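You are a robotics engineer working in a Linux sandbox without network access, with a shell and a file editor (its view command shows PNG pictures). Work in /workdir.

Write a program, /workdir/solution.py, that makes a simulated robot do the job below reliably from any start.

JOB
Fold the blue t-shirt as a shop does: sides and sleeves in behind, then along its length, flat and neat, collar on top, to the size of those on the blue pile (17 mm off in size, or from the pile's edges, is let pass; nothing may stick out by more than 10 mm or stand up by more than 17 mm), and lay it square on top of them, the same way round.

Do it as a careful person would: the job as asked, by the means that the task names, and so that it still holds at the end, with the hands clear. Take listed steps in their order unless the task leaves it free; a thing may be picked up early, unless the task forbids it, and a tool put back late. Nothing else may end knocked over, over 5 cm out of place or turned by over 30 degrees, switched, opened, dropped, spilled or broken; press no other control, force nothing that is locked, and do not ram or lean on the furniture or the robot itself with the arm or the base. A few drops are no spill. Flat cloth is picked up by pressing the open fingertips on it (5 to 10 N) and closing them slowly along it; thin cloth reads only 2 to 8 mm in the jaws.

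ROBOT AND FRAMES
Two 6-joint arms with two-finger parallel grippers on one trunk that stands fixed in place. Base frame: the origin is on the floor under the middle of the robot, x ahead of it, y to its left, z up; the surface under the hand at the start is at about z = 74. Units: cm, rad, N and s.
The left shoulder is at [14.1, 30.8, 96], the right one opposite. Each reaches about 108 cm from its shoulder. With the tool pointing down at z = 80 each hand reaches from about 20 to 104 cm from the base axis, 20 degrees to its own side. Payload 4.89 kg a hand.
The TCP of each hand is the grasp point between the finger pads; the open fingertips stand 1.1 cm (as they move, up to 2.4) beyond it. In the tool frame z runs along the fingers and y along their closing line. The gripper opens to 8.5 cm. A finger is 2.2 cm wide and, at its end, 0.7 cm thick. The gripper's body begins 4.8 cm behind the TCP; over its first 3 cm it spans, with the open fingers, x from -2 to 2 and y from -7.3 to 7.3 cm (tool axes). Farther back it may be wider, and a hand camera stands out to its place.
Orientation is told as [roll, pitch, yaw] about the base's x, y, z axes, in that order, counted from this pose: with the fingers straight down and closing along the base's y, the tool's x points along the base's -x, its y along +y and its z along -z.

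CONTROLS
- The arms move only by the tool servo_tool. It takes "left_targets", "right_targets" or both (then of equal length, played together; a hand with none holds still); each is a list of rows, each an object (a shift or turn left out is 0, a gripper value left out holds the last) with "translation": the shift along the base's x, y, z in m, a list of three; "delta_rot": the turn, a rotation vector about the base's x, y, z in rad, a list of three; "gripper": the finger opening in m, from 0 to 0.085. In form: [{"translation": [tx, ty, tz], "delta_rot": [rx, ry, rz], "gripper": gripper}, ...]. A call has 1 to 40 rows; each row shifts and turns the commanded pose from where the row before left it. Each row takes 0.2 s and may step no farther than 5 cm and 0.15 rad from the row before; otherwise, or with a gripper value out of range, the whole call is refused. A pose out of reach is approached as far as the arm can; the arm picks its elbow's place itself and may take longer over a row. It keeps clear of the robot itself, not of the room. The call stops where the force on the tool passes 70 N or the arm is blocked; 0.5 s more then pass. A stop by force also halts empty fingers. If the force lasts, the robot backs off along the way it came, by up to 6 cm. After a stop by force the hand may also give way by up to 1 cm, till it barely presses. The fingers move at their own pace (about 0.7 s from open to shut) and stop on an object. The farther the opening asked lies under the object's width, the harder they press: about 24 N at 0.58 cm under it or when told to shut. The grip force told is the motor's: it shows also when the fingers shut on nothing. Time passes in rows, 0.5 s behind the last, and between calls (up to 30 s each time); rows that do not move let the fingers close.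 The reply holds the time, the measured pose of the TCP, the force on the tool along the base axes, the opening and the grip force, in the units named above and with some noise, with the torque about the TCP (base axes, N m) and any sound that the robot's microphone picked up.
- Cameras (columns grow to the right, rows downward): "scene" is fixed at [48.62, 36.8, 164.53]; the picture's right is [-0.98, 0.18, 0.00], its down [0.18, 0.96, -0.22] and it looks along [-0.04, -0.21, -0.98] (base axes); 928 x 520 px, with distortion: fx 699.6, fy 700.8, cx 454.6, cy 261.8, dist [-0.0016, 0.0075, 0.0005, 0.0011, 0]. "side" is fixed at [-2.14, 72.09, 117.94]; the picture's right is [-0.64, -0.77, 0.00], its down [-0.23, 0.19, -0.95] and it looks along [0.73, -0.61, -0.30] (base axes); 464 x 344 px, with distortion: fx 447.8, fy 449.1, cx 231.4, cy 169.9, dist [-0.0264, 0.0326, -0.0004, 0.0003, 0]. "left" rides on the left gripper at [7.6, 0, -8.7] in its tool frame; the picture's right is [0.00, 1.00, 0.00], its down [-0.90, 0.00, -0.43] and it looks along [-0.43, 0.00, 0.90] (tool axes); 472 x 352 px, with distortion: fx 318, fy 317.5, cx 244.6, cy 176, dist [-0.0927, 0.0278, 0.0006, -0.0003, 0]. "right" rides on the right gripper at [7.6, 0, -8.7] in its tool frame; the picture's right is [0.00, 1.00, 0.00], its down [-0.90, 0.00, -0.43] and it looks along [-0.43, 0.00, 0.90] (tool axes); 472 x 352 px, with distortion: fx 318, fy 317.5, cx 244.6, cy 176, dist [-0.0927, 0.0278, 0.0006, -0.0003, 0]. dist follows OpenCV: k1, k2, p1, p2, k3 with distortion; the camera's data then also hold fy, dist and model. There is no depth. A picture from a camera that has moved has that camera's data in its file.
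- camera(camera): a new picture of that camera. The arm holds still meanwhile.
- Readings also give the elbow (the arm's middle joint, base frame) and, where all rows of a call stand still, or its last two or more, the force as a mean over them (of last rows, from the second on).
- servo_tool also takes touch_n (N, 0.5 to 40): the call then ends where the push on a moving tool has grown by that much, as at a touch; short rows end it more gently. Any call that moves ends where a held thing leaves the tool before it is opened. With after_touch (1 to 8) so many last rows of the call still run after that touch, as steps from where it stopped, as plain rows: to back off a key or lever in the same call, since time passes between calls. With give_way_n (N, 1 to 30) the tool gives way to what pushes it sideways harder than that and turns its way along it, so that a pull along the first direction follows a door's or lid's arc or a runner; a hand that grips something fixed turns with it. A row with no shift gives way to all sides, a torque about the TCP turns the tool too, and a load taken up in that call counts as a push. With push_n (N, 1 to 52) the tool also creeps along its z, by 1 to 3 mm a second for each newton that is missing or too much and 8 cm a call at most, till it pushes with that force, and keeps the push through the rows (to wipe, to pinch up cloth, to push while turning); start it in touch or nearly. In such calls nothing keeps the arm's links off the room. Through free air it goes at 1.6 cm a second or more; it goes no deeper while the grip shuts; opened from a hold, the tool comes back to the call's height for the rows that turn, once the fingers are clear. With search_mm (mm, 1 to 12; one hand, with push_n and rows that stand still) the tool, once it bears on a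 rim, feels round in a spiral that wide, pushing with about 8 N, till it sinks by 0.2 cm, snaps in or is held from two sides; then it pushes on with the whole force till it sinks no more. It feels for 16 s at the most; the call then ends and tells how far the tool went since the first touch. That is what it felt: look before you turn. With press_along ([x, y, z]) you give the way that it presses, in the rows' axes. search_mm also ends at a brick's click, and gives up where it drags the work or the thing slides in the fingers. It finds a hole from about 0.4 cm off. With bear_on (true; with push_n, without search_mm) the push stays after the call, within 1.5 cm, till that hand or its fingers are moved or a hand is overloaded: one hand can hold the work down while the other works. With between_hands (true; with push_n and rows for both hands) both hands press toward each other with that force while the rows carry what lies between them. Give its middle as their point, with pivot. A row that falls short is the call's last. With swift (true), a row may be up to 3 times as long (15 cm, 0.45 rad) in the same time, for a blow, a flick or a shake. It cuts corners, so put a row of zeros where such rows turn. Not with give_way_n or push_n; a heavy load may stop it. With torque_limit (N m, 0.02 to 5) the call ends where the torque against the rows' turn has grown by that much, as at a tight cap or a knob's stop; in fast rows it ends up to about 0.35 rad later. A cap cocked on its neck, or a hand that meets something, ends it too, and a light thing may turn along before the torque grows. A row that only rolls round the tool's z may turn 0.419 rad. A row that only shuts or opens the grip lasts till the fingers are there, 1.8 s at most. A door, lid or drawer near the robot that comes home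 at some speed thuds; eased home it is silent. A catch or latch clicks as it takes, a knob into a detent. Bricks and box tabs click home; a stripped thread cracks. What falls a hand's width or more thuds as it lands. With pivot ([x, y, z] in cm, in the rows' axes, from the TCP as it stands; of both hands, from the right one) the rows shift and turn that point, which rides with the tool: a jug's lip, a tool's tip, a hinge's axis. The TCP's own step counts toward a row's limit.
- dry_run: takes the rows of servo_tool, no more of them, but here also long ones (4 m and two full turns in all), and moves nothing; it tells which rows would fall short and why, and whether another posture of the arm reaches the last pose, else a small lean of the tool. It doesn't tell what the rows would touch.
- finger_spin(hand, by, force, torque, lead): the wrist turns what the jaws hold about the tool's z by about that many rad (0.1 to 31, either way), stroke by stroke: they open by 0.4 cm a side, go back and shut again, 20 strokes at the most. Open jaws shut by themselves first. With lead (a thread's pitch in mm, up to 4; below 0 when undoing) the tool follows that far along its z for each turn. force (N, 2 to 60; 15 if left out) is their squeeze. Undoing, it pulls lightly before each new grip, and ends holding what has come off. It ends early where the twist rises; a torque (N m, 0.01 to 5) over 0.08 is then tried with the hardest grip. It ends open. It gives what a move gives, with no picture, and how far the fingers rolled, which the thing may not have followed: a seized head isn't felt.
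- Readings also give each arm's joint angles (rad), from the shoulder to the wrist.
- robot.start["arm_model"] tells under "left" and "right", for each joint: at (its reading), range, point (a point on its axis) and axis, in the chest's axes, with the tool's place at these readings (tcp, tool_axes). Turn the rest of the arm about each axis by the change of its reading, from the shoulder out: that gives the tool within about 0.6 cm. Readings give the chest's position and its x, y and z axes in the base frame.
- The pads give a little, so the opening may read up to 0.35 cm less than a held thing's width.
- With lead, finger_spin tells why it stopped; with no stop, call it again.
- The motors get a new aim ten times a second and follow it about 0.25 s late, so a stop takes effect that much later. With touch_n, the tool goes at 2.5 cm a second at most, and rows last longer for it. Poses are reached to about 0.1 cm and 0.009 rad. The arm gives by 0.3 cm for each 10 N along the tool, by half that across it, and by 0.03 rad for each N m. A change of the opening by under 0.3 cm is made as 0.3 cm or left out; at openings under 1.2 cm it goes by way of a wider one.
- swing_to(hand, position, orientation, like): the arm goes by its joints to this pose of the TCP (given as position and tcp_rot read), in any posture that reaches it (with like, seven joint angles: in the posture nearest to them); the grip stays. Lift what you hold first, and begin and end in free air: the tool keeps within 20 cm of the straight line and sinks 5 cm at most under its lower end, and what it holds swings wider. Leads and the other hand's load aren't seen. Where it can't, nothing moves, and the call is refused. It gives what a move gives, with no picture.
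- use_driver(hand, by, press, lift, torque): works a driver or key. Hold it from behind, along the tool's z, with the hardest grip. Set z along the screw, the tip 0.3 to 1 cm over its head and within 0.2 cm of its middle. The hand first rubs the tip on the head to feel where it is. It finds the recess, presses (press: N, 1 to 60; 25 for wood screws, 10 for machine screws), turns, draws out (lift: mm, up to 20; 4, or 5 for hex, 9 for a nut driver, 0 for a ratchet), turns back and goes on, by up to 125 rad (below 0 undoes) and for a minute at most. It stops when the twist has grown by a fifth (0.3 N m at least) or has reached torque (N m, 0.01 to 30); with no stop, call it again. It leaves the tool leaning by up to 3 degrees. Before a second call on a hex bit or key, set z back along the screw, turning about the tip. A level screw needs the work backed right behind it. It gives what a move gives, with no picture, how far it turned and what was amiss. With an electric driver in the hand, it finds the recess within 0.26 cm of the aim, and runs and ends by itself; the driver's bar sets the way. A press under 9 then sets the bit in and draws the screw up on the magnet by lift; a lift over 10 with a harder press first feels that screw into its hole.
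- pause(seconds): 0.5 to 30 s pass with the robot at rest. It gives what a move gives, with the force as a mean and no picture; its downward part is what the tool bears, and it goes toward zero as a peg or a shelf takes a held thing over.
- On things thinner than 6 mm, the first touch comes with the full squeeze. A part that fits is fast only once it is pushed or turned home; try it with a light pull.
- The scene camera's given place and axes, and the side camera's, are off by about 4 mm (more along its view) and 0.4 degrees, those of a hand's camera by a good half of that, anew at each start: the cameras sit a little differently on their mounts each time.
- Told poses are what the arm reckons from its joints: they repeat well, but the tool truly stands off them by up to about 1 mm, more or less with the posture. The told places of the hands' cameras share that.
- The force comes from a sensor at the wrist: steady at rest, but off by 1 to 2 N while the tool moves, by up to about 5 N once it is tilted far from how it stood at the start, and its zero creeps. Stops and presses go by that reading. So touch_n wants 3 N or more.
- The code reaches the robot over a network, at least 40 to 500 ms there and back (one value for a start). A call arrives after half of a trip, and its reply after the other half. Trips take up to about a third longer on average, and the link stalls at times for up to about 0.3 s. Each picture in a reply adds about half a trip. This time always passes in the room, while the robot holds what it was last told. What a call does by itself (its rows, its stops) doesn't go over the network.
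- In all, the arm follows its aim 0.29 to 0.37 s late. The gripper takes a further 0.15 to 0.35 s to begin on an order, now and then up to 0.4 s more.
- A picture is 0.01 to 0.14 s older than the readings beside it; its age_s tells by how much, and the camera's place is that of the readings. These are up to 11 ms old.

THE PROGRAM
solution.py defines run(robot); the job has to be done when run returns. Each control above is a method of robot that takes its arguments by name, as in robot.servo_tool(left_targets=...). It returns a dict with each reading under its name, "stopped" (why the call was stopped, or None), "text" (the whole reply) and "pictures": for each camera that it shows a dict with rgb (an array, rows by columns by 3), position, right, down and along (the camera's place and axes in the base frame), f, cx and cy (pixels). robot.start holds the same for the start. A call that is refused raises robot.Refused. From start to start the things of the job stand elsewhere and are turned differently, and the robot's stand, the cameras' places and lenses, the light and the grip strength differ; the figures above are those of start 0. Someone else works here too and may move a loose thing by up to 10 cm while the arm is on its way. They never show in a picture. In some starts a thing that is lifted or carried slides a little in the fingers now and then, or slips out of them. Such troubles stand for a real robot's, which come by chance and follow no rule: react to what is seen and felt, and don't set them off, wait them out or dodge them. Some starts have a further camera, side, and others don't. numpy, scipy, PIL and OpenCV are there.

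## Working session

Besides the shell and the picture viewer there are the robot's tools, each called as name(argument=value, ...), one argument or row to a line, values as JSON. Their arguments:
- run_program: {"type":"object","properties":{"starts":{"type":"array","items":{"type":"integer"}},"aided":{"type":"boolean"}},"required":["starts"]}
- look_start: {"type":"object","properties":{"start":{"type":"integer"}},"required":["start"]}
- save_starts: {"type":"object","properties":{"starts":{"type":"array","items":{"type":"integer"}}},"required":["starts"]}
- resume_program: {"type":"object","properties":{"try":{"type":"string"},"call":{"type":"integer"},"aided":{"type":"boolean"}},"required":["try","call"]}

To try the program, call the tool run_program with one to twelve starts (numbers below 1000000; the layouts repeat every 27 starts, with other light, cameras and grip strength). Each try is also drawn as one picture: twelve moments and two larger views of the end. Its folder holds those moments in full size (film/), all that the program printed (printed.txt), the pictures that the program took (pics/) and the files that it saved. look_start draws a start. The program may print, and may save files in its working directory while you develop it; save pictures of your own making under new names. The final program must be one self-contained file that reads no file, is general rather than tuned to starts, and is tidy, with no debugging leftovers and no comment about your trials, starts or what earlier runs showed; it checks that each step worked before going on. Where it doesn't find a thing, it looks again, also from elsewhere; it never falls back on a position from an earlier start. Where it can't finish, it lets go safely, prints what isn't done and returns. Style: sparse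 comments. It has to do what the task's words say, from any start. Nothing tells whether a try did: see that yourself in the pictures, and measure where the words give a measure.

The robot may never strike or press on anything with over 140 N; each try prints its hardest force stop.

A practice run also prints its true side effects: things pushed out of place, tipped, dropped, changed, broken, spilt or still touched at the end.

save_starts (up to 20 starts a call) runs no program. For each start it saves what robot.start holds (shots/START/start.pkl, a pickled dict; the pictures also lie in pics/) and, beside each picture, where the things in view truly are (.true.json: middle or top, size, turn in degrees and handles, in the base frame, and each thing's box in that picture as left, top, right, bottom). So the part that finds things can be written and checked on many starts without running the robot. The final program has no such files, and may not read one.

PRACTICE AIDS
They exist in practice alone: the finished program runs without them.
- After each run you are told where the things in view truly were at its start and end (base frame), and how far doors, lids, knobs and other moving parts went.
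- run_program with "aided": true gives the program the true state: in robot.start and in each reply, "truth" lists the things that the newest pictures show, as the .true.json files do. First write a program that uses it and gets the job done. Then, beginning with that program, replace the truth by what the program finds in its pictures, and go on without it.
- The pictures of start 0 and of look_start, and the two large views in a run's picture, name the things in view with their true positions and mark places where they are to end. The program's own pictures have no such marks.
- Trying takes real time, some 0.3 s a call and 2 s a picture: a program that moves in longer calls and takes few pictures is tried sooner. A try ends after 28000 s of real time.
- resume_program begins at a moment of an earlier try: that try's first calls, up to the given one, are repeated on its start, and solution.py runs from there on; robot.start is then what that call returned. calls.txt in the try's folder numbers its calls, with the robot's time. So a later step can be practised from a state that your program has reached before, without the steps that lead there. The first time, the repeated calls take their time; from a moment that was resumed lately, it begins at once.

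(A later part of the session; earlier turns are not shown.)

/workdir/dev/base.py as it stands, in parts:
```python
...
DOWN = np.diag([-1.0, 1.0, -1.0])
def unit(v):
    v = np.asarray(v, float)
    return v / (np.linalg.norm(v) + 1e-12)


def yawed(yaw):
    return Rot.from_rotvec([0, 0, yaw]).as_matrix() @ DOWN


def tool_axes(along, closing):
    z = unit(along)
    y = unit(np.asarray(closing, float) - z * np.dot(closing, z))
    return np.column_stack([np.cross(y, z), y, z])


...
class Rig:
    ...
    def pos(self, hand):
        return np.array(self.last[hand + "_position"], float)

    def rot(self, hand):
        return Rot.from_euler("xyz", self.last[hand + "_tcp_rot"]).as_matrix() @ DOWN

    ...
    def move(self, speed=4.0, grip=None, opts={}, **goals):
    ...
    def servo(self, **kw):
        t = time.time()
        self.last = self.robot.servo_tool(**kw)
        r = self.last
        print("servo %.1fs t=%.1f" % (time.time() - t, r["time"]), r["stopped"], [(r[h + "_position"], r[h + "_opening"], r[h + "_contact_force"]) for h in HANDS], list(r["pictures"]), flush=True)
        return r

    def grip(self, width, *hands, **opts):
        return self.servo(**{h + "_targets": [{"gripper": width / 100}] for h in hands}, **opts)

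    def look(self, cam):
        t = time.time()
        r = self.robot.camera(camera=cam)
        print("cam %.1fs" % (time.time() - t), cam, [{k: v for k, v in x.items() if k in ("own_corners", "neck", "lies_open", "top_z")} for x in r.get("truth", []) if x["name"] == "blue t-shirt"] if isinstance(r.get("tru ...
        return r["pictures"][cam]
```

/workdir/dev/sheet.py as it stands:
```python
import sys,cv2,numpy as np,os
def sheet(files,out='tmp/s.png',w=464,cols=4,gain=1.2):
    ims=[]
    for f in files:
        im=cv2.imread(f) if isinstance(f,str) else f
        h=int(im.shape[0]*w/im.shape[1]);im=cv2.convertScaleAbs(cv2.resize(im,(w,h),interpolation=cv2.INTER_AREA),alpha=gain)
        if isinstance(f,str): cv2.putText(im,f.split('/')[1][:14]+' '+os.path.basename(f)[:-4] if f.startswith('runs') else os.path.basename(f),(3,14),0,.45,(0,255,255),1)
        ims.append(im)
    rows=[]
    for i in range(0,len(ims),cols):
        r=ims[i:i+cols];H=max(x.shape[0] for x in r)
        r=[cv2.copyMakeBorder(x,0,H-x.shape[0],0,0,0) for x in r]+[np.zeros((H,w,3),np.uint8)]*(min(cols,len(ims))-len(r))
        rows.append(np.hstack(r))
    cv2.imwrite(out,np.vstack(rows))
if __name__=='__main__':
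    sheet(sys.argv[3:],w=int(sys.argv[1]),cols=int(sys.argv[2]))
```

View /workdir/tmp/s.png

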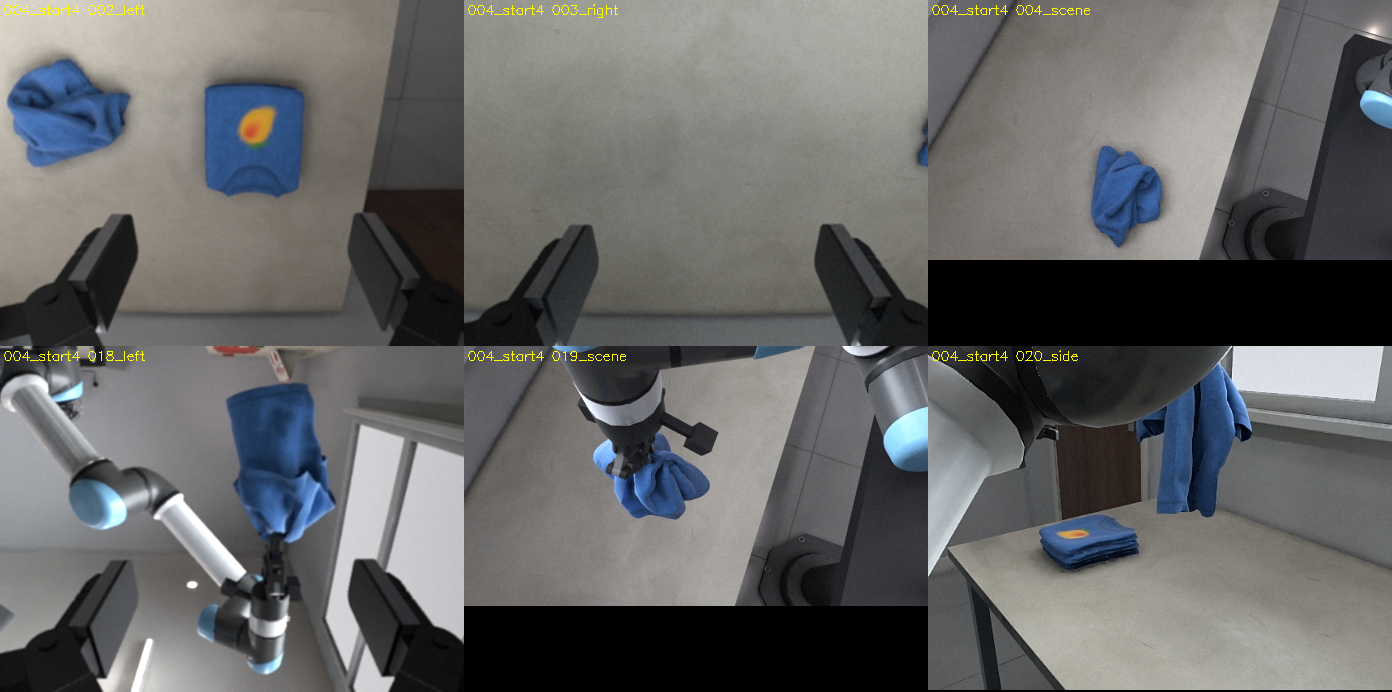

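View /workdir/runs/004_start4/film.png

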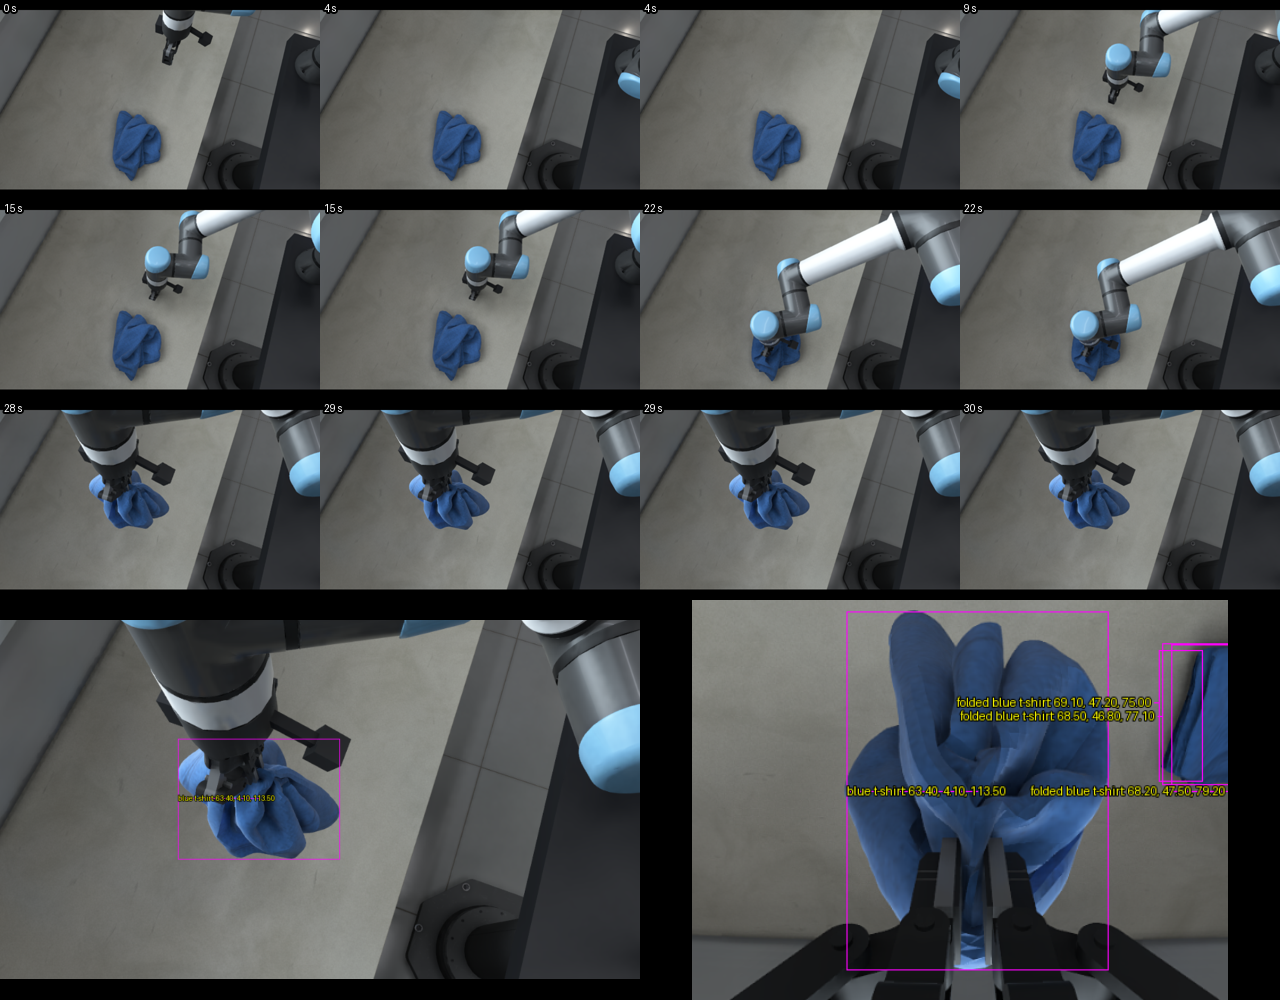

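```bash
cd /workdir
cat > dev/e2.py <<'E'

def tee(g):
    return [t for t in g.last["truth"] if t["name"] == "blue t-shirt"][0]

def ext(w):
    return np.sqrt(5.75 ** 2 - (w / 2 - 0.55) ** 2) - 3.3

def closing(d, ref=0.0):
    yaw = np.arctan2(d[1], d[0]) - np.pi / 2
    return yawed((yaw - ref + np.pi / 2) % np.pi - np.pi / 2 + ref)

def pinch(g, w=4.0, **pts):
    g.move(grip=w, speed=4.9, **{h: [([*p[:2], 86], R), ([*p[:2], 74.8 + ext(w)], R)] for h, (p, R) in pts.items()})
    rows = [{}] * 4 + [{"gripper": x / 100} for x in (w * .66, w * .33, 0)]
    g.servo(**{h + "_targets": rows for h in pts}, push_n=7)
    print(g.last["text"])

def cam_pose(eye, target, up=(0, 0, 1)):
    a = unit(np.asarray(target, float) - eye); r = unit(np.cross(a, up)); d = np.cross(a, r)
    C = np.column_stack([[0, 1, 0], [-0.902, 0, -0.431], [-0.431, 0, 0.902]])
    R = np.column_stack([r, d, a]) @ C.T
    return np.asarray(eye, float) - R @ [7.6, 0, -8.7], R

def top(g):
    g.move(speed=4.9, left=cam_pose(np.array([55, 5, 138.]), [63, 0, 74], (-1, 0, 0)), right=([45, -50, 110], DOWN), grip=8.5)
    g.look("left"); g.look("scene")

def run(robot):
    t0 = time.time(); print("T0", t0)
    g = Rig(robot)
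    T = tee(g); c = np.array(T["centre"])
    V = {63.6: "A", 62.9: "B", 77.5: "C", 62.7: "D", 58.4: "A2", 71.1: "B2"}[T["centre"][0]]
    print(V)
    sl = np.array(T["own_corners"][3]); nk = np.array(T["neck"])
    a = unit((sl - c)[:2]); b = unit((nk - c)[:2])
    view = cam_pose(np.array([50, 52, 118.]), [58, -5, 106])
    if V[0] in "AB":
        g.move(speed=4.9, left=view)
        pinch(g, right=(sl[:2] + a * 0.5, closing(a)))
    elif V == "C":
        g.move(speed=4.9, left=view)
        pinch(g, right=(nk[:2] - b * 1, closing(b)))
    else:
        pinch(g, right=(sl[:2] + a * 0.5, closing(a)), left=(nk[:2] - b * 1, closing(b)))
    if V != "D":
        g.move(speed=4.9, right=[(g.pos("right") + [0, 0, 20], None), ([55, -8, 140], tool_axes([0.3, 0.4, -1], g.rot("right")[:, 1]))])
        g.look("left"); g.look("side"); g.look("right")
    if V[0] == "A":
        s2 = np.array(tee(g)["own_corners"][2])
        R = tool_axes([0.5, -0.8, -0.35], [-1, -0.5, 0])
        g.move(speed=4.9, left=(s2 + [0, 0, 1] - R[:, 2] * 12, R))
        g.look("left")
        s2 = np.array(tee(g)["own_corners"][2])
        g.move(speed=3, left=(s2 + [0, 0, 1] + R[:, 2] * 1, R))
        g.grip(0, "left")
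        g.move(speed=3, left=([68, 22, 125], tool_axes([0.2, -0.6, -1], [-1, 0, 0])), right=([68, -22, 125], tool_axes([0.2, 0.6, -1], g.rot("right")[:, 1])))
        g.look("side"); g.look("scene"); g.look("left")
        g.move(speed=4, left=[([84, 22, 118], None), ([45, 22, 80], None)], right=[([84, -22, 118], None), ([45, -22, 80], None)])
        g.grip(5, "left", "right")
        g.move(speed=4.9, left=(g.pos("left") + [0, 5, 15], None), right=(g.pos("right") + [0, -5, 15], None))
    elif V[0] in "BC":
        g.move(speed=4, right=[([62, 10, 125], None), ([62, -32, 80], None)])
        g.grip(5, "right")
        g.move(speed=4.9, right=(g.pos("right") + [0, -5, 15], None))
    else:
        g.move(speed=4, left=[(g.pos("left") + [0, 0, 20], None), ([68, 12, 125], None)], right=[(g.pos("right") + [0, 0, 20], None), ([68, -12, 125], None)])
        g.look("side"); g.look("scene"); g.look("left")
        g.move(speed=4, left=[([80, 12, 118], None), ([45, 12, 80], None)], right=[([80, -12, 118], None), ([45, -12, 80], None)])
        g.grip(5, "left", "right")
        g.move(speed=4.9, left=(g.pos("left") + [0, 5, 15], None), right=(g.pos("right") + [0, -5, 15], None))
    top(g)
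    d = robot.dry_run(left_targets=[{"translation": [0, -0.5, -0.2]}])
    print({k: v for k, v in d.items()})
    print("T1", time.time(), time.time() - t0)
E
cat dev/base.py dev/e2.py > solution.py
```

```text
(no output)
```

run_program(
  starts=[4,6,13,17,21,26],
  aided=true,
)

```text
start 4: the program ran to its end; ended at 46 s after 22 calls; force stops 0; side effects: none; picture: runs/005_start4/film.png
truly, at the start (base frame, cm): blue t-shirt middle [63.6, 10.2, 76.6], its own corners (two of the hem, then the upper outer ends) [[65.3, 9.6, 74.1], [61.8, 15.3, 74.1], [59.6, 18.8, 74.5], [70.3, 3.0, 74.1]], the middle of its top edge [63.3, 21.7, 74.1], 24% lying open; folded blue t-shirt middle [68.2, 47.5, 79.2], turned -92.0 degrees; folded blue t-shirt middle [68.5, 46.8, 77.1], turned -91.0 degrees; folded blue t-shirt middle [69.1, 47.2, 75.0], turned -93.0 degrees
truly, at the end (base frame, cm): blue t-shirt middle [45.9, 1.7, 75.1], its own corners (two of the hem, then the upper outer ends) [[53.6, 1.6, 74.2], [42.0, 23.5, 74.7], [44.5, 23.6, 75.1], [46.2, -21.9, 74.1]], the middle of its top edge [53.0, 0.8, 75.2], 37% lying open
5.42, -3.84, 96.37], 8.51, [3.4, -0.9, 1.9]), ([54.93, -8.03, 139.73], 0.69, [-0.6, -0.4, -0.3])] []
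servo 37.0s t=28.6 None [([55.43, -3.83, 96.37], 0.36, [3.4, -0.8, 1.8]), ([54.93, -8.01, 139.74], 0.69, [-0.9, -0.4, -0.4])] []
servo 52.5s t=32.4 None [([67.98, 22.07, 124.96], 0.36, [1.9, -2.2, -0.2]), ([67.98, -21.97, 124.99], 0.69, [-1.1, 1.5, 0.8])] []
cam 5.6s side [{'top_z': 127.2, 'own_corners': [[64.5, 0.7, 108.6], [68.5, 21.5, 122.5], [68.1, 22.5, 124.5], [68.0, -21.1, 122.6]], 'lies_open': 0.22, 'neck': [71.6, 0.2, 115.9]}]
cam 6.7s scene [{'top_z': 127.1, 'own_corners': [[64.7, 0.7, 108.7], [68.5, 21.5, 122.5], [68.1, 22.5, 124.5], [68.0, -21.1, 122.6]], 'lies_open': 0.21, 'neck': [71.3, 0.2, 115.8]}]
cam 5.5s left [{'top_z': 127.1, 'own_corners': [[64.9, 0.6, 108.7], [68.5, 21.5, 122.4], [68.1, 22.5, 124.5], [68.0, -21.1, 122.6]], 'lies_open': 0.22, 'neck': [71.4, 0.2, 115.8]}]
servo 64.6s t=38.1 None [([45.03, 21.97, 80.11], 0.36, [2.0, -1.6, 0.3]), ([44.9, -22.03, 80.14], 0.69, [-0.4, 1.0, 1.0])] []
servo 16.2s t=39.8 None [([45.0, 22.06, 80.08], 4.95, [2.2, -0.4, 1.2]), ([44.89, -22.02, 80.11], 5.05, [-0.3, -0.4, 1.1])] []
servo 9.8s t=41.6 None [([44.96, 27.0, 95.05], 4.95, [1.6, -0.7, 0.2]), ([44.84, -27.02, 95.06], 5.05, [-0.9, -0.7, 0.5])] []
servo 4.0s t=45.3 None [([59.21, 4.71, 126.61], 8.51, [0.6, 0.1, 0.5]), ([44.99, -49.96, 109.94], 8.51, [0.2, -0.2, -0.2])] []
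cam 2.3s left [{'top_z': 77.5, 'own_corners': [[53.6, 1.6, 74.2], [42.0, 23.5, 74.7], [44.5, 23.6, 75.1], [46.2, -21.9, 74.1]], 'lies_open': 0.37, 'neck': [53.0, 0.8, 75.2]}]
cam 2.7s scene [{'top_z': 77.5, 'own_corners': [[53.6, 1.6, 74.2], [42.0, 23.5, 74.7], [44.5, 23.6, 75.1], [46.2, -21.9, 74.1]], 'lies_open': 0.37, 'neck': [53.0, 0.8, 75.2]}]
{'stopped': None, 'text': 'left hand would fall short: row 1 (row 1: joint 3 at its end (1 is at the shoulder); short by 50.2 cm and 0.0 rad; no clear posture reaches the last pose from here)', 'left hand would fall short': 'row 1 (row 1: joint 3 at its end (1 is at the shoulder); short by 50.2 cm and 0.0 rad; no clear posture reaches the last pose from here)', 'truth': [{'name': 'blue t-shirt', 'centre': [45.9, 1.7, 75.1], 'corners': [[40.7, 22.3, 74.9], [43.9, -23.2, 74.3], [47.4, -23.2, 75.0], [45.5, 23.8, 74.4]], 'top_z': 77.5, 'own_corners': [[53.6, 1.6, 74.2], [42.0, 23.5, 74.7], [44.5, 23.6, 75.1], [46.2, -21.9, 74.1]], 'lies_open': 0.37, 'neck': [53.0, 0.8, 75.2]}], 'pictures': {}}
T1 1798379082.2899175 510.9032688140869

start 6: the program ran to its end; ended at 32 s after 14 calls; force stops 0; side effects: none; picture: runs/005_start6/film.png
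truly, at the start (base frame, cm): blue t-shirt middle [62.9, -6.8, 76.6], its own corners (two of the hem, then the upper outer ends) [[64.5, -7.8, 74.1], [62.3, -1.5, 74.1], [60.8, 2.5, 74.5], [68.0, -15.3, 74.1]], the middle of its top edge [65.1, 4.5, 74.1], 24% lying open; folded blue t-shirt middle [59.5, 34.8, 79.2], turned -108.0 degrees; folded blue t-shirt middle [59.5, 33.8, 77.1], turned -107.0 degrees; folded blue t-shirt middle [60.2, 34.4, 75.0], turned -110.0 degrees
truly, at the end (base frame, cm): blue t-shirt middle [61.5, -11.8, 75.6], its own corners (two of the hem, then the upper outer ends) [[62.2, -15.1, 74.2], [59.8, 5.9, 74.2], [62.1, 7.9, 74.7], [62.7, -32.4, 74.1]], the middle of its top edge [69.4, -9.9, 74.2], 38% lying open
346]
right_elbow: [33.08, -35.79, 128.1]
right joints allow a turn about the tool's z of: [3.316, -2.618]
chest position: [-0.02, -0.01, 96.0]
chest axes: [[1.0, 0.0, 0.0002], [0.0, 1.0, -0.0001], [-0.0002, 0.0001, 1.0]]
servo 47.2s t=18.4 None [([51.4, 41.91, 112.65], 8.52, [-4.0, -0.1, 1.8]), ([54.9, -8.03, 139.76], 0.72, [-0.7, -0.6, -1.7])] []
cam 3.4s left [{'top_z': 139.6, 'own_corners': [[53.3, -13.9, 111.4], [51.8, -4.5, 95.4], [55.4, -2.7, 95.9], [55.1, -7.4, 137.1]], 'lies_open': 0.13, 'neck': [60.7, -2.1, 117.4]}]
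cam 4.0s side [{'top_z': 139.5, 'own_corners': [[54.0, -14.2, 111.4], [53.2, -6.0, 95.2], [56.8, -4.4, 95.7], [55.2, -7.4, 137.0]], 'lies_open': 0.12, 'neck': [61.5, -2.9, 117.3]}]
cam 5.7s right [{'top_z': 139.5, 'own_corners': [[53.6, -14.4, 111.5], [54.4, -6.7, 95.1], [58.1, -5.4, 95.7], [55.2, -7.4, 137.0]], 'lies_open': 0.13, 'neck': [62.1, -3.9, 117.4]}]
servo 88.0s t=24.4 None [([51.37, 41.9, 112.68], 8.52, [-3.7, 0.6, 1.9]), ([61.98, -31.91, 80.0], 0.72, [-1.5, 0.2, -0.1])] []
servo 21.6s t=26.2 None [([51.36, 41.9, 112.68], 8.52, [-4.4, 0.9, 1.7]), ([61.98, -31.91, 79.99], 4.97, [-1.6, -0.4, 0.2])] []
servo 1.8s t=27.8 None [([51.37, 41.89, 112.68], 8.52, [-4.0, 0.4, 2.2]), ([61.96, -36.89, 95.01], 4.97, [-1.4, -1.0, -1.0])] []
servo 4.6s t=31.7 None [([59.13, 5.44, 126.79], 8.52, [-0.3, 0.8, 0.9]), ([45.03, -49.92, 110.04], 8.52, [-0.5, 0.4, -0.6])] []
cam 3.1s left [{'top_z': 79.4, 'own_corners': [[62.2, -15.1, 74.2], [59.8, 5.9, 74.2], [62.1, 7.9, 74.7], [62.7, -32.4, 74.1]], 'lies_open': 0.38, 'neck': [69.4, -9.9, 74.2]}]
cam 2.9s scene [{'top_z': 79.4, 'own_corners': [[62.2, -15.1, 74.2], [59.8, 5.9, 74.2], [62.1, 7.9, 74.7], [62.7, -32.4, 74.1]], 'lies_open': 0.38, 'neck': [69.4, -9.9, 74.2]}]
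{'stopped': None, 'text': 'left hand would fall short: row 1 (row 1: joint 3 at its end (1 is at the shoulder); short by 49.0 cm and 0.0 rad; no clear posture reaches the last pose from here)', 'left hand would fall short': 'row 1 (row 1: joint 3 at its end (1 is at the shoulder); short by 49.0 cm and 0.0 rad; no clear posture reaches the last pose from here)', 'truth': [{'name': 'blue t-shirt', 'centre': [61.5, -11.8, 75.6], 'corners': [[55.3, 4.0, 74.7], [58.9, -32.4, 74.1], [65.0, -34.1, 74.5], [63.2, 8.0, 74.5]], 'top_z': 79.4, 'own_corners': [[62.2, -15.1, 74.2], [59.8, 5.9, 74.2], [62.1, 7.9, 74.7], [62.7, -32.4, 74.1]], 'lies_open': 0.38, 'neck': [69.4, -9.9, 74.2]}], 'pictures': {}}
T1 1798378897.9607143 328.29706144332886

start 13: the program ran to its end; ended at 32 s after 14 calls; force stops 0; side effects: none; picture: runs/005_start13/film.png
truly, at the start (base frame, cm): blue t-shirt middle [77.5, -1.6, 76.6], its own corners (two of the hem, then the upper outer ends) [[79.2, -2.6, 74.1], [76.8, 3.7, 74.1], [75.3, 7.7, 74.5], [82.7, -10.0, 74.1]], the middle of its top edge [79.6, 9.7, 74.1], 24% lying open; folded blue t-shirt middle [71.7, 32.9, 79.2], turned -111.0 degrees; folded blue t-shirt middle [71.6, 32.1, 77.1], turned -110.0 degrees; folded blue t-shirt middle [72.3, 32.7, 75.0], turned -112.0 degrees
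truly, at the end (base frame, cm): blue t-shirt middle [65.5, -17.3, 76.0], its own corners (two of the hem, then the upper outer ends) [[63.1, -3.2, 74.2], [61.8, -2.4, 74.2], [55.6, -15.3, 74.6], [74.3, -15.4, 74.1]], the middle of its top edge [62.5, -29.5, 76.7], 30% lying open
ow: [41.71, -23.81, 110.09]
right joints allow a turn about the tool's z of: [2.269, -3.665]
chest position: [-0.02, 0.02, 95.99]
chest axes: [[1.0, 0.0, 0.0002], [0.0, 1.0, 0.0001], [-0.0002, -0.0001, 1.0]]
servo 46.9s t=16.2 None [([51.44, 41.89, 112.74], 8.51, [-0.8, -1.8, 2.1]), ([54.87, -8.05, 139.6], 0.38, [-0.7, 0.6, -0.6])] []
cam 5.0s left [{'top_z': 139.5, 'own_corners': [[58.4, -7.3, 100.8], [56.5, -3.5, 101.2], [48.4, -6.5, 118.0], [64.6, -6.3, 117.5]], 'lies_open': 0.1, 'neck': [55.8, -7.1, 137.5]}]
cam 3.9s side [{'top_z': 139.5, 'own_corners': [[58.4, -8.0, 100.8], [56.1, -4.5, 101.0], [48.5, -8.0, 118.0], [64.6, -6.0, 117.5]], 'lies_open': 0.11, 'neck': [55.8, -7.1, 137.5]}]
cam 4.2s right [{'top_z': 139.5, 'own_corners': [[57.3, -9.2, 100.8], [55.3, -5.7, 101.0], [48.3, -7.0, 118.0], [64.1, -6.9, 117.3]], 'lies_open': 0.11, 'neck': [55.9, -7.1, 137.5]}]
servo 72.5s t=23.0 None [([51.43, 41.9, 112.75], 8.51, [-0.4, -1.5, 2.0]), ([62.05, -31.85, 80.08], 0.38, [-1.0, 0.7, -0.8])] []
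servo 21.5s t=24.8 None [([51.42, 41.9, 112.75], 8.51, [-0.7, -1.4, 2.2]), ([62.05, -31.87, 80.06], 4.96, [-1.5, 0.3, -0.1])] []
servo 10.0s t=26.6 None [([51.42, 41.89, 112.76], 8.51, [-1.1, -1.5, 1.9]), ([62.02, -36.84, 95.09], 4.96, [-1.4, 0.2, -0.2])] []
servo 6.1s t=30.6 None [([59.24, 5.51, 126.73], 8.51, [0.1, -0.1, 0.2]), ([45.05, -50.07, 109.84], 8.51, [-0.3, 0.0, 0.2])] []
cam 2.8s left [{'top_z': 80.9, 'own_corners': [[63.1, -3.2, 74.2], [61.8, -2.4, 74.2], [55.6, -15.3, 74.6], [74.3, -15.4, 74.1]], 'lies_open': 0.3, 'neck': [62.5, -29.5, 76.7]}]
cam 2.9s scene [{'top_z': 80.9, 'own_corners': [[63.1, -3.2, 74.2], [61.8, -2.4, 74.2], [55.6, -15.3, 74.6], [74.3, -15.4, 74.1]], 'lies_open': 0.3, 'neck': [62.5, -29.5, 76.7]}]
{'stopped': None, 'text': 'left hand would fall short: row 1 (row 1: joint 3 at its end (1 is at the shoulder); short by 49.0 cm and 0.0 rad; no clear posture reaches the last pose from here)', 'left hand would fall short': 'row 1 (row 1: joint 3 at its end (1 is at the shoulder); short by 49.0 cm and 0.0 rad; no clear posture reaches the last pose from here)', 'truth': [{'name': 'blue t-shirt', 'centre': [65.5, -17.3, 76.0], 'corners': [[55.5, -31.9, 75.6], [65.1, -33.8, 75.2], [76.4, -13.6, 74.7], [61.8, -0.9, 75.7]], 'top_z': 80.9, 'own_corners': [[63.1, -3.2, 74.2], [61.8, -2.4, 74.2], [55.6, -15.3, 74.6], [74.3, -15.4, 74.1]], 'lies_open': 0.3, 'neck': [62.5, -29.5, 76.7]}], 'pictures': {}}
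T1 1798378841.3905888 276.0750925540924

start 17: the program ran to its end; ended at 22 s after 13 calls; force stops 0; side effects: none; picture: runs/005_start17/film.png
truly, at the start (base frame, cm): blue t-shirt middle [62.7, -6.5, 76.6], its own corners (two of the hem, then the upper outer ends) [[64.2, -7.6, 74.1], [62.5, -1.2, 74.1], [61.3, 2.9, 74.5], [67.1, -15.4, 74.1]], the middle of its top edge [65.7, 4.6, 74.1], 24% lying open; folded blue t-shirt middle [58.0, 36.3, 79.2], turned -84.0 degrees; folded blue t-shirt middle [58.7, 36.2, 77.1], turned -83.0 degrees; folded blue t-shirt middle [59.2, 36.7, 75.0], turned -86.0 degrees
truly, at the end (base frame, cm): blue t-shirt middle [78.7, 9.5, 76.0], its own corners (two of the hem, then the upper outer ends) [[79.8, -7.0, 75.0], [79.4, 9.3, 74.1], [69.1, 15.6, 74.1], [80.9, 0.9, 74.7]], the middle of its top edge [82.3, 20.4, 74.2], 30% lying open
joints allow a turn about the tool's z of: [3.142, -2.793]
right joints allow a turn about the tool's z of: [3.316, -2.793]
chest position: [-0.02, -0.01, 95.99]
chest axes: [[1.0, 0.0, 0.0003], [0.0, 1.0, 0.0], [-0.0003, 0.0, 1.0]]
servo 68.4s t=13.8 None [([67.84, 11.8, 124.68], 0.47, [-0.1, -7.1, -1.1]), ([67.89, -11.82, 124.75], 0.82, [0.3, 7.2, 0.1])] []
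cam 3.3s side [{'top_z': 124.6, 'own_corners': [[64.1, -13.0, 96.8], [67.7, 6.8, 87.1], [61.2, 13.8, 104.0], [67.7, -11.8, 122.1]], 'lies_open': 0.15, 'neck': [68.2, 11.9, 122.1]}]
cam 5.4s scene [{'top_z': 124.6, 'own_corners': [[63.4, -12.0, 96.7], [68.3, 6.1, 87.1], [60.7, 14.0, 104.1], [67.7, -11.8, 122.1]], 'lies_open': 0.15, 'neck': [68.2, 11.9, 122.1]}]
cam 4.5s left [{'top_z': 124.6, 'own_corners': [[63.0, -11.6, 96.8], [68.1, 6.3, 87.1], [60.7, 14.3, 104.2], [67.7, -11.8, 122.1]], 'lies_open': 0.15, 'neck': [68.2, 11.9, 122.1]}]
servo 30.9s t=15.9 None [([77.96, 11.97, 119.04], 0.47, [-0.7, -9.5, -1.0]), ([78.17, -11.94, 118.87], 0.86, [0.7, 8.7, -0.6])] []
servo 49.2s t=18.5 None [([77.9, 12.0, 119.11], 4.95, [0.3, -0.4, 0.3]), ([78.12, -11.96, 118.89], 4.95, [0.1, 0.9, 0.1])] []
servo 5.5s t=19.5 None [([77.8, 12.24, 119.43], 4.95, [0.1, -0.2, 0.5]), ([78.03, -12.17, 119.13], 4.95, [-0.6, -0.2, -0.2])] []
servo 4.1s t=21.5 None [([71.8, 9.72, 121.81], 8.5, [-0.1, 0.7, 0.4]), ([65.92, -25.89, 115.9], 8.5, [-0.5, -0.2, -0.6])] []
cam 1.3s left [{'top_z': 80.0, 'own_corners': [[79.8, -7.0, 75.0], [79.4, 9.3, 74.1], [69.1, 15.6, 74.1], [80.9, 0.9, 74.7]], 'lies_open': 0.3, 'neck': [82.3, 20.4, 74.2]}]
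cam 2.3s scene [{'top_z': 80.0, 'own_corners': [[79.8, -7.0, 75.0], [79.4, 9.3, 74.1], [69.1, 15.6, 74.1], [80.9, 0.9, 74.7]], 'lies_open': 0.3, 'neck': [82.3, 20.4, 74.2]}]
{'stopped': None, 'text': 'left hand would fall short: row 1 (row 1: joint 3 at its end (1 is at the shoulder); short by 50.2 cm and 0.0 rad; no clear posture reaches the last pose from here)', 'left hand would fall short': 'row 1 (row 1: joint 3 at its end (1 is at the shoulder); short by 50.2 cm and 0.0 rad; no clear posture reaches the last pose from here)', 'truth': [{'name': 'blue t-shirt', 'centre': [78.7, 9.5, 76.0], 'corners': [[68.7, 16.5, 74.4], [70.2, -0.4, 74.2], [85.1, -3.2, 74.6], [83.5, 23.3, 74.8]], 'top_z': 80.0, 'own_corners': [[79.8, -7.0, 75.0], [79.4, 9.3, 74.1], [69.1, 15.6, 74.1], [80.9, 0.9, 74.7]], 'lies_open': 0.3, 'neck': [82.3, 20.4, 74.2]}], 'pictures': {}}
T1 1798378920.0841718 346.94682598114014

start 21: the program ran to its end; ended at 44 s after 22 calls; force stops 0; side effects: none; picture: runs/005_start21/film.png
truly, at the start (base frame, cm): blue t-shirt middle [58.4, -2.3, 76.6], its own corners (two of the hem, then the upper outer ends) [[60.3, -2.7, 74.1], [56.1, 2.5, 74.1], [53.5, 5.8, 74.5], [66.0, -8.7, 74.1]], the middle of its top edge [56.8, 9.1, 74.1], 24% lying open; folded blue t-shirt middle [64.2, 38.0, 79.2], turned -69.0 degrees; folded blue t-shirt middle [64.8, 37.2, 77.1], turned -67.0 degrees; folded blue t-shirt middle [65.1, 38.1, 75.0], turned -70.0 degrees
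truly, at the end (base frame, cm): blue t-shirt middle [47.3, -0.7, 75.5], its own corners (two of the hem, then the upper outer ends) [[52.3, 0.8, 74.2], [43.8, 19.6, 74.2], [43.5, 21.3, 75.1], [45.7, -22.0, 74.6]], the middle of its top edge [53.4, -1.1, 75.6], 36% lying open
 96.5], 8.51, [-2.0, -1.4, -0.4]), ([54.96, -8.06, 139.59], 0.72, [-0.5, -0.8, -1.8])] []
servo 37.2s t=26.9 None [([55.94, -4.29, 96.49], 0.27, [-1.9, -1.6, -0.4]), ([54.95, -8.06, 139.6], 0.72, [-0.7, -0.8, -1.7])] []
servo 53.2s t=30.6 None [([68.02, 22.02, 125.02], 0.27, [-1.0, -1.3, -0.2]), ([68.02, -22.01, 125.05], 0.72, [-0.4, 0.3, 0.2])] []
cam 4.4s side [{'top_z': 126.3, 'own_corners': [[63.5, 0.5, 107.6], [68.5, 20.9, 122.0], [68.3, 21.8, 123.9], [68.1, -21.1, 122.6]], 'lies_open': 0.22, 'neck': [71.5, -0.2, 115.9]}]
cam 5.2s scene [{'top_z': 126.3, 'own_corners': [[63.5, 0.5, 107.7], [68.5, 20.9, 122.0], [68.3, 21.8, 123.9], [68.1, -21.1, 122.6]], 'lies_open': 0.22, 'neck': [71.1, -0.2, 115.7]}]
cam 4.8s left [{'top_z': 126.3, 'own_corners': [[65.2, 0.5, 107.4], [68.5, 20.9, 122.0], [68.3, 21.8, 123.9], [68.1, -21.1, 122.6]], 'lies_open': 0.21, 'neck': [71.7, -0.2, 115.9]}]
servo 62.6s t=35.7 None [([44.99, 21.99, 80.16], 0.27, [-0.5, -1.0, 0.0]), ([44.96, -22.08, 80.12], 0.72, [0.3, 0.1, 0.7])] []
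servo 16.6s t=38.0 None [([44.99, 21.98, 80.15], 4.98, [-0.7, -0.4, 0.3]), ([44.95, -22.07, 80.1], 5.05, [0.3, -0.8, 0.9])] []
servo 4.6s t=39.6 None [([44.89, 26.97, 95.1], 4.98, [-0.9, -0.7, 0.4]), ([44.85, -27.02, 95.02], 5.05, [-0.5, -0.6, 0.0])] []
servo 4.1s t=43.3 None [([59.11, 4.67, 126.65], 8.51, [0.8, -0.6, 0.2]), ([45.05, -49.98, 110.09], 8.51, [0.2, -0.3, 0.1])] []
cam 2.1s left [{'top_z': 78.7, 'own_corners': [[52.3, 0.8, 74.2], [43.8, 19.6, 74.2], [43.5, 21.3, 75.1], [45.7, -22.0, 74.6]], 'lies_open': 0.36, 'neck': [53.4, -1.1, 75.6]}]
cam 2.4s scene [{'top_z': 78.7, 'own_corners': [[52.3, 0.8, 74.2], [43.8, 19.6, 74.2], [43.5, 21.3, 75.1], [45.7, -22.0, 74.6]], 'lies_open': 0.36, 'neck': [53.4, -1.1, 75.6]}]
{'stopped': None, 'text': 'left hand would fall short: row 1 (row 1: joint 3 at its end (1 is at the shoulder); short by 50.2 cm and 0.0 rad; no clear posture reaches the last pose from here)', 'left hand would fall short': 'row 1 (row 1: joint 3 at its end (1 is at the shoulder); short by 50.2 cm and 0.0 rad; no clear posture reaches the last pose from here)', 'truth': [{'name': 'blue t-shirt', 'centre': [47.3, -0.7, 75.5], 'corners': [[41.7, 19.7, 74.2], [41.8, -22.6, 74.1], [47.6, -23.3, 76.0], [51.6, 15.5, 75.4]], 'top_z': 78.7, 'own_corners': [[52.3, 0.8, 74.2], [43.8, 19.6, 74.2], [43.5, 21.3, 75.1], [45.7, -22.0, 74.6]], 'lies_open': 0.36, 'neck': [53.4, -1.1, 75.6]}], 'pictures': {}}
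T1 1798379063.6156309 495.4391665458679

start 26: the program ran to its end; ended at 32 s after 14 calls; force stops 0; side effects: none; picture: runs/005_start26/film.png
truly, at the start (base frame, cm): blue t-shirt middle [71.1, 2.8, 76.6], its own corners (two of the hem, then the upper outer ends) [[72.5, 1.6, 74.1], [71.4, 8.2, 74.1], [70.7, 12.3, 74.5], [74.5, -6.4, 74.1]], the middle of its top edge [75.3, 13.6, 74.1], 24% lying open; folded blue t-shirt middle [71.5, 43.0, 79.2], turned -97.0 degrees; folded blue t-shirt middle [71.8, 41.7, 77.1], turned -96.0 degrees; folded blue t-shirt middle [72.4, 42.1, 75.0], turned -99.0 degrees
truly, at the end (base frame, cm): blue t-shirt middle [63.4, -11.9, 75.6], its own corners (two of the hem, then the upper outer ends) [[61.2, -15.6, 74.3], [60.1, 5.6, 74.2], [66.6, 8.0, 74.9], [63.1, -33.5, 74.1]], the middle of its top edge [70.4, -11.9, 74.2], 43% lying open
253, 2.152, 1.571, -0.061]
right_elbow: [37.6, -31.61, 122.51]
right joints allow a turn about the tool's z of: [2.967, -2.967]
chest position: [-0.02, -0.0, 96.0]
chest axes: [[1.0, 0.0, 0.0002], [0.0, 1.0, 0.0], [-0.0002, 0.0, 1.0]]
servo 45.4s t=18.4 None [([51.45, 41.81, 112.75], 8.5, [1.7, 2.4, 0.9]), ([55.01, -8.01, 139.66], 0.66, [0.1, 0.4, 0.3])] []
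cam 2.5s left [{'top_z': 139.6, 'own_corners': [[51.1, -14.0, 111.8], [51.0, -4.1, 95.5], [54.4, -1.8, 95.8], [55.1, -7.3, 137.2]], 'lies_open': 0.13, 'neck': [62.0, -6.1, 117.3]}]
cam 3.5s side [{'top_z': 139.6, 'own_corners': [[52.8, -13.7, 111.6], [52.1, -5.0, 95.3], [55.2, -2.6, 95.7], [55.1, -7.3, 137.2]], 'lies_open': 0.12, 'neck': [62.3, -6.5, 117.4]}]
cam 3.7s right [{'top_z': 139.6, 'own_corners': [[53.6, -13.3, 111.5], [53.5, -5.6, 95.1], [56.7, -3.2, 95.6], [55.1, -7.3, 137.2]], 'lies_open': 0.12, 'neck': [62.6, -6.8, 117.5]}]
servo 86.5s t=24.2 None [([51.44, 41.87, 112.74], 8.5, [1.8, 3.1, 1.0]), ([61.95, -31.93, 80.03], 0.66, [-0.1, 0.5, 0.3])] []
servo 18.3s t=26.4 None [([51.43, 41.88, 112.74], 8.5, [1.7, 2.7, 1.0]), ([61.95, -31.93, 80.03], 5.04, [0.1, 0.1, 0.3])] []
servo 2.6s t=27.9 None [([51.43, 41.86, 112.74], 8.5, [2.0, 2.6, 1.6]), ([61.98, -36.96, 95.06], 5.04, [-0.3, 0.7, 0.3])] []
servo 4.8s t=31.8 None [([59.17, 5.54, 126.82], 8.5, [0.6, 0.1, 0.7]), ([45.01, -50.02, 110.09], 8.5, [0.4, 0.5, 1.0])] []
cam 2.7s left [{'top_z': 79.3, 'own_corners': [[61.2, -15.6, 74.3], [60.1, 5.6, 74.2], [66.6, 8.0, 74.9], [63.1, -33.5, 74.1]], 'lies_open': 0.43, 'neck': [70.4, -11.9, 74.2]}]
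cam 2.7s scene [{'top_z': 79.3, 'own_corners': [[61.2, -15.6, 74.3], [60.1, 5.6, 74.2], [66.6, 8.0, 74.9], [63.1, -33.5, 74.1]], 'lies_open': 0.43, 'neck': [70.4, -11.9, 74.2]}]
{'stopped': None, 'text': 'left hand would fall short: row 1 (row 1: joint 3 at its end (1 is at the shoulder); short by 49.0 cm and 0.0 rad; no clear posture reaches the last pose from here)', 'left hand would fall short': 'row 1 (row 1: joint 3 at its end (1 is at the shoulder); short by 49.0 cm and 0.0 rad; no clear posture reaches the last pose from here)', 'truth': [{'name': 'blue t-shirt', 'centre': [63.4, -11.9, 75.6], 'corners': [[61.5, -34.7, 74.9], [65.6, -34.6, 74.3], [66.6, 8.0, 74.9], [56.8, 4.2, 74.2]], 'top_z': 79.3, 'own_corners': [[61.2, -15.6, 74.3], [60.1, 5.6, 74.2], [66.6, 8.0, 74.9], [63.1, -33.5, 74.1]], 'lies_open': 0.43, 'neck': [70.4, -11.9, 74.2]}], 'pictures': {}}
T1 1798378887.8376138 315.70423769950867
```

```bash
cd /workdir; grep -h "^T[01]" runs/*/printed.txt
```

```text
T0 1798378565.3154962
T1 1798378841.3905888 276.0750925540924
T0 1798378573.137346
T1 1798378920.0841718 346.94682598114014
T0 1798378568.1764648
T1 1798379063.6156309 495.4391665458679
T0 1798378572.1333764
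T1 1798378887.8376138 315.70423769950867
T0 1798378571.386649
T1 1798379082.2899175 510.9032688140869
T0 1798378569.6636531
T1 1798378897.9607143 328.29706144332886
```

```bash
cd /workdir
ls runs/005_start4/pics/*.png runs/005_start17/pics/*.png runs/005_start13/pics/*.png | tr '\n' ' '; grep -h -A0 "^servo" runs/005_start17/printed.txt | cut -c1-330;  grep -h "^servo" runs/005_start4/printed.txt | head -5 | cut -c1-330
P() { ls runs/005_start$1/pics/*_$2.png | sed -n "$3p"; }
python3 dev/sheet.py 464 4 $(P 4 left 2) $(P 6 left 2) $(P 26 left 2) $(P 13 left 2) $(P 4 side 3) $(P 17 side 2) $(P 17 scene 2) $(P 4 left 3) $(P 4 left '$') $(P 6 left '$') $(P 26 left '$') $(P 13 left '$')
```

```text
runs/005_start13/pics/000_left.png runs/005_start13/pics/000_right.png runs/005_start13/pics/000_scene.png runs/005_start13/pics/000_side.png runs/005_start13/pics/007_left.png runs/005_start13/pics/008_side.png runs/005_start13/pics/009_right.png runs/005_start13/pics/016_left.png runs/005_start13/pics/017_scene.png runs/005_start17/pics/000_left.png runs/005_start17/pics/000_right.png runs/005_start17/pics/000_scene.png runs/005_start17/pics/000_side.png runs/005_start17/pics/005_side.png runs/005_start17/pics/006_scene.png runs/005_start17/pics/007_left.png runs/005_start17/pics/013_left.png runs/005_start17/pics/014_scene.png runs/005_start4/pics/000_left.png runs/005_start4/pics/000_right.png runs/005_start4/pics/000_scene.png runs/005_start4/pics/000_side.png runs/005_start4/pics/007_left.png runs/005_start4/pics/008_side.png runs/005_start4/pics/009_right.png runs/005_start4/pics/012_left.png runs/005_start4/pics/017_side.png runs/005_start4/pics/018_scene.png runs/005_start4/pics/019_left.png runs/005_start4/pics/026_left.png runs/005_start4/pics/027_scene.png servo 15.8s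 t=2.4 None [([65.46, 3.6, 77.1], 4.06, [0.3, -0.3, 1.0]), ([67.34, -15.86, 77.1], 4.02, [-0.5, -0.2, 0.1])] []
servo 155.5s t=10.4 None [([65.47, 3.56, 76.85], 0.59, [0.4, -2.2, 6.4]), ([67.35, -15.78, 76.84], 0.82, [-0.1, 0.8, 7.5])] []
--
servo 68.4s t=13.8 None [([67.84, 11.8, 124.68], 0.47, [-0.1, -7.1, -1.1]), ([67.89, -11.82, 124.75], 0.82, [0.3, 7.2, 0.1])] []
--
servo 30.9s t=15.9 None [([77.96, 11.97, 119.04], 0.47, [-0.7, -9.5, -1.0]), ([78.17, -11.94, 118.87], 0.86, [0.7, 8.7, -0.6])] []
servo 49.2s t=18.5 None [([77.9, 12.0, 119.11], 4.95, [0.3, -0.4, 0.3]), ([78.12, -11.96, 118.89], 4.95, [0.1, 0.9, 0.1])] []
servo 5.5s t=19.5 None [([77.8, 12.24, 119.43], 4.95, [0.1, -0.2, 0.5]), ([78.03, -12.17, 119.13], 4.95, [-0.6, -0.2, -0.2])] []
servo 4.1s t=21.5 None [([71.8, 9.72, 121.81], 8.5, [-0.1, 0.7, 0.4]), ([65.92, -25.89, 115.9], 8.5, [-0.5, -0.2, -0.6])] []
servo 5.1s t=4.2 None [([51.43, 41.97, 112.78], 8.51, [3.9, -0.4, 3.1]), ([58.82, -17.01, 103.65], 8.51, [0.1, -0.3, 0.1])] []
servo 11.7s t=6.8 None [([51.45, 41.92, 112.74], 8.51, [3.9, -0.2, 2.1]), ([70.66, 2.66, 77.14], 3.96, [0.3, -0.5, 0.1])] []
servo 138.5s t=15.3 None [([51.43, 41.92, 112.74], 8.51, [3.7, 0.0, 2.1]), ([70.68, 2.64, 76.75], 0.69, [0.2, -0.3, 7.4])] []
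servo 57.3s t=19.2 None [([51.45, 41.91, 112.73], 8.51, [3.4, -0.1, 2.2]), ([54.88, -8.02, 139.72], 0.69, [-0.7, -0.7, -0.7])] []
servo 43.0s t=23.8 None [([46.25, 6.34, 101.31], 8.51, [3.3, -1.0, 1.7]), ([54.92, -8.04, 139.74], 0.69, [-1.0, -0.5, -0.5])] []
```

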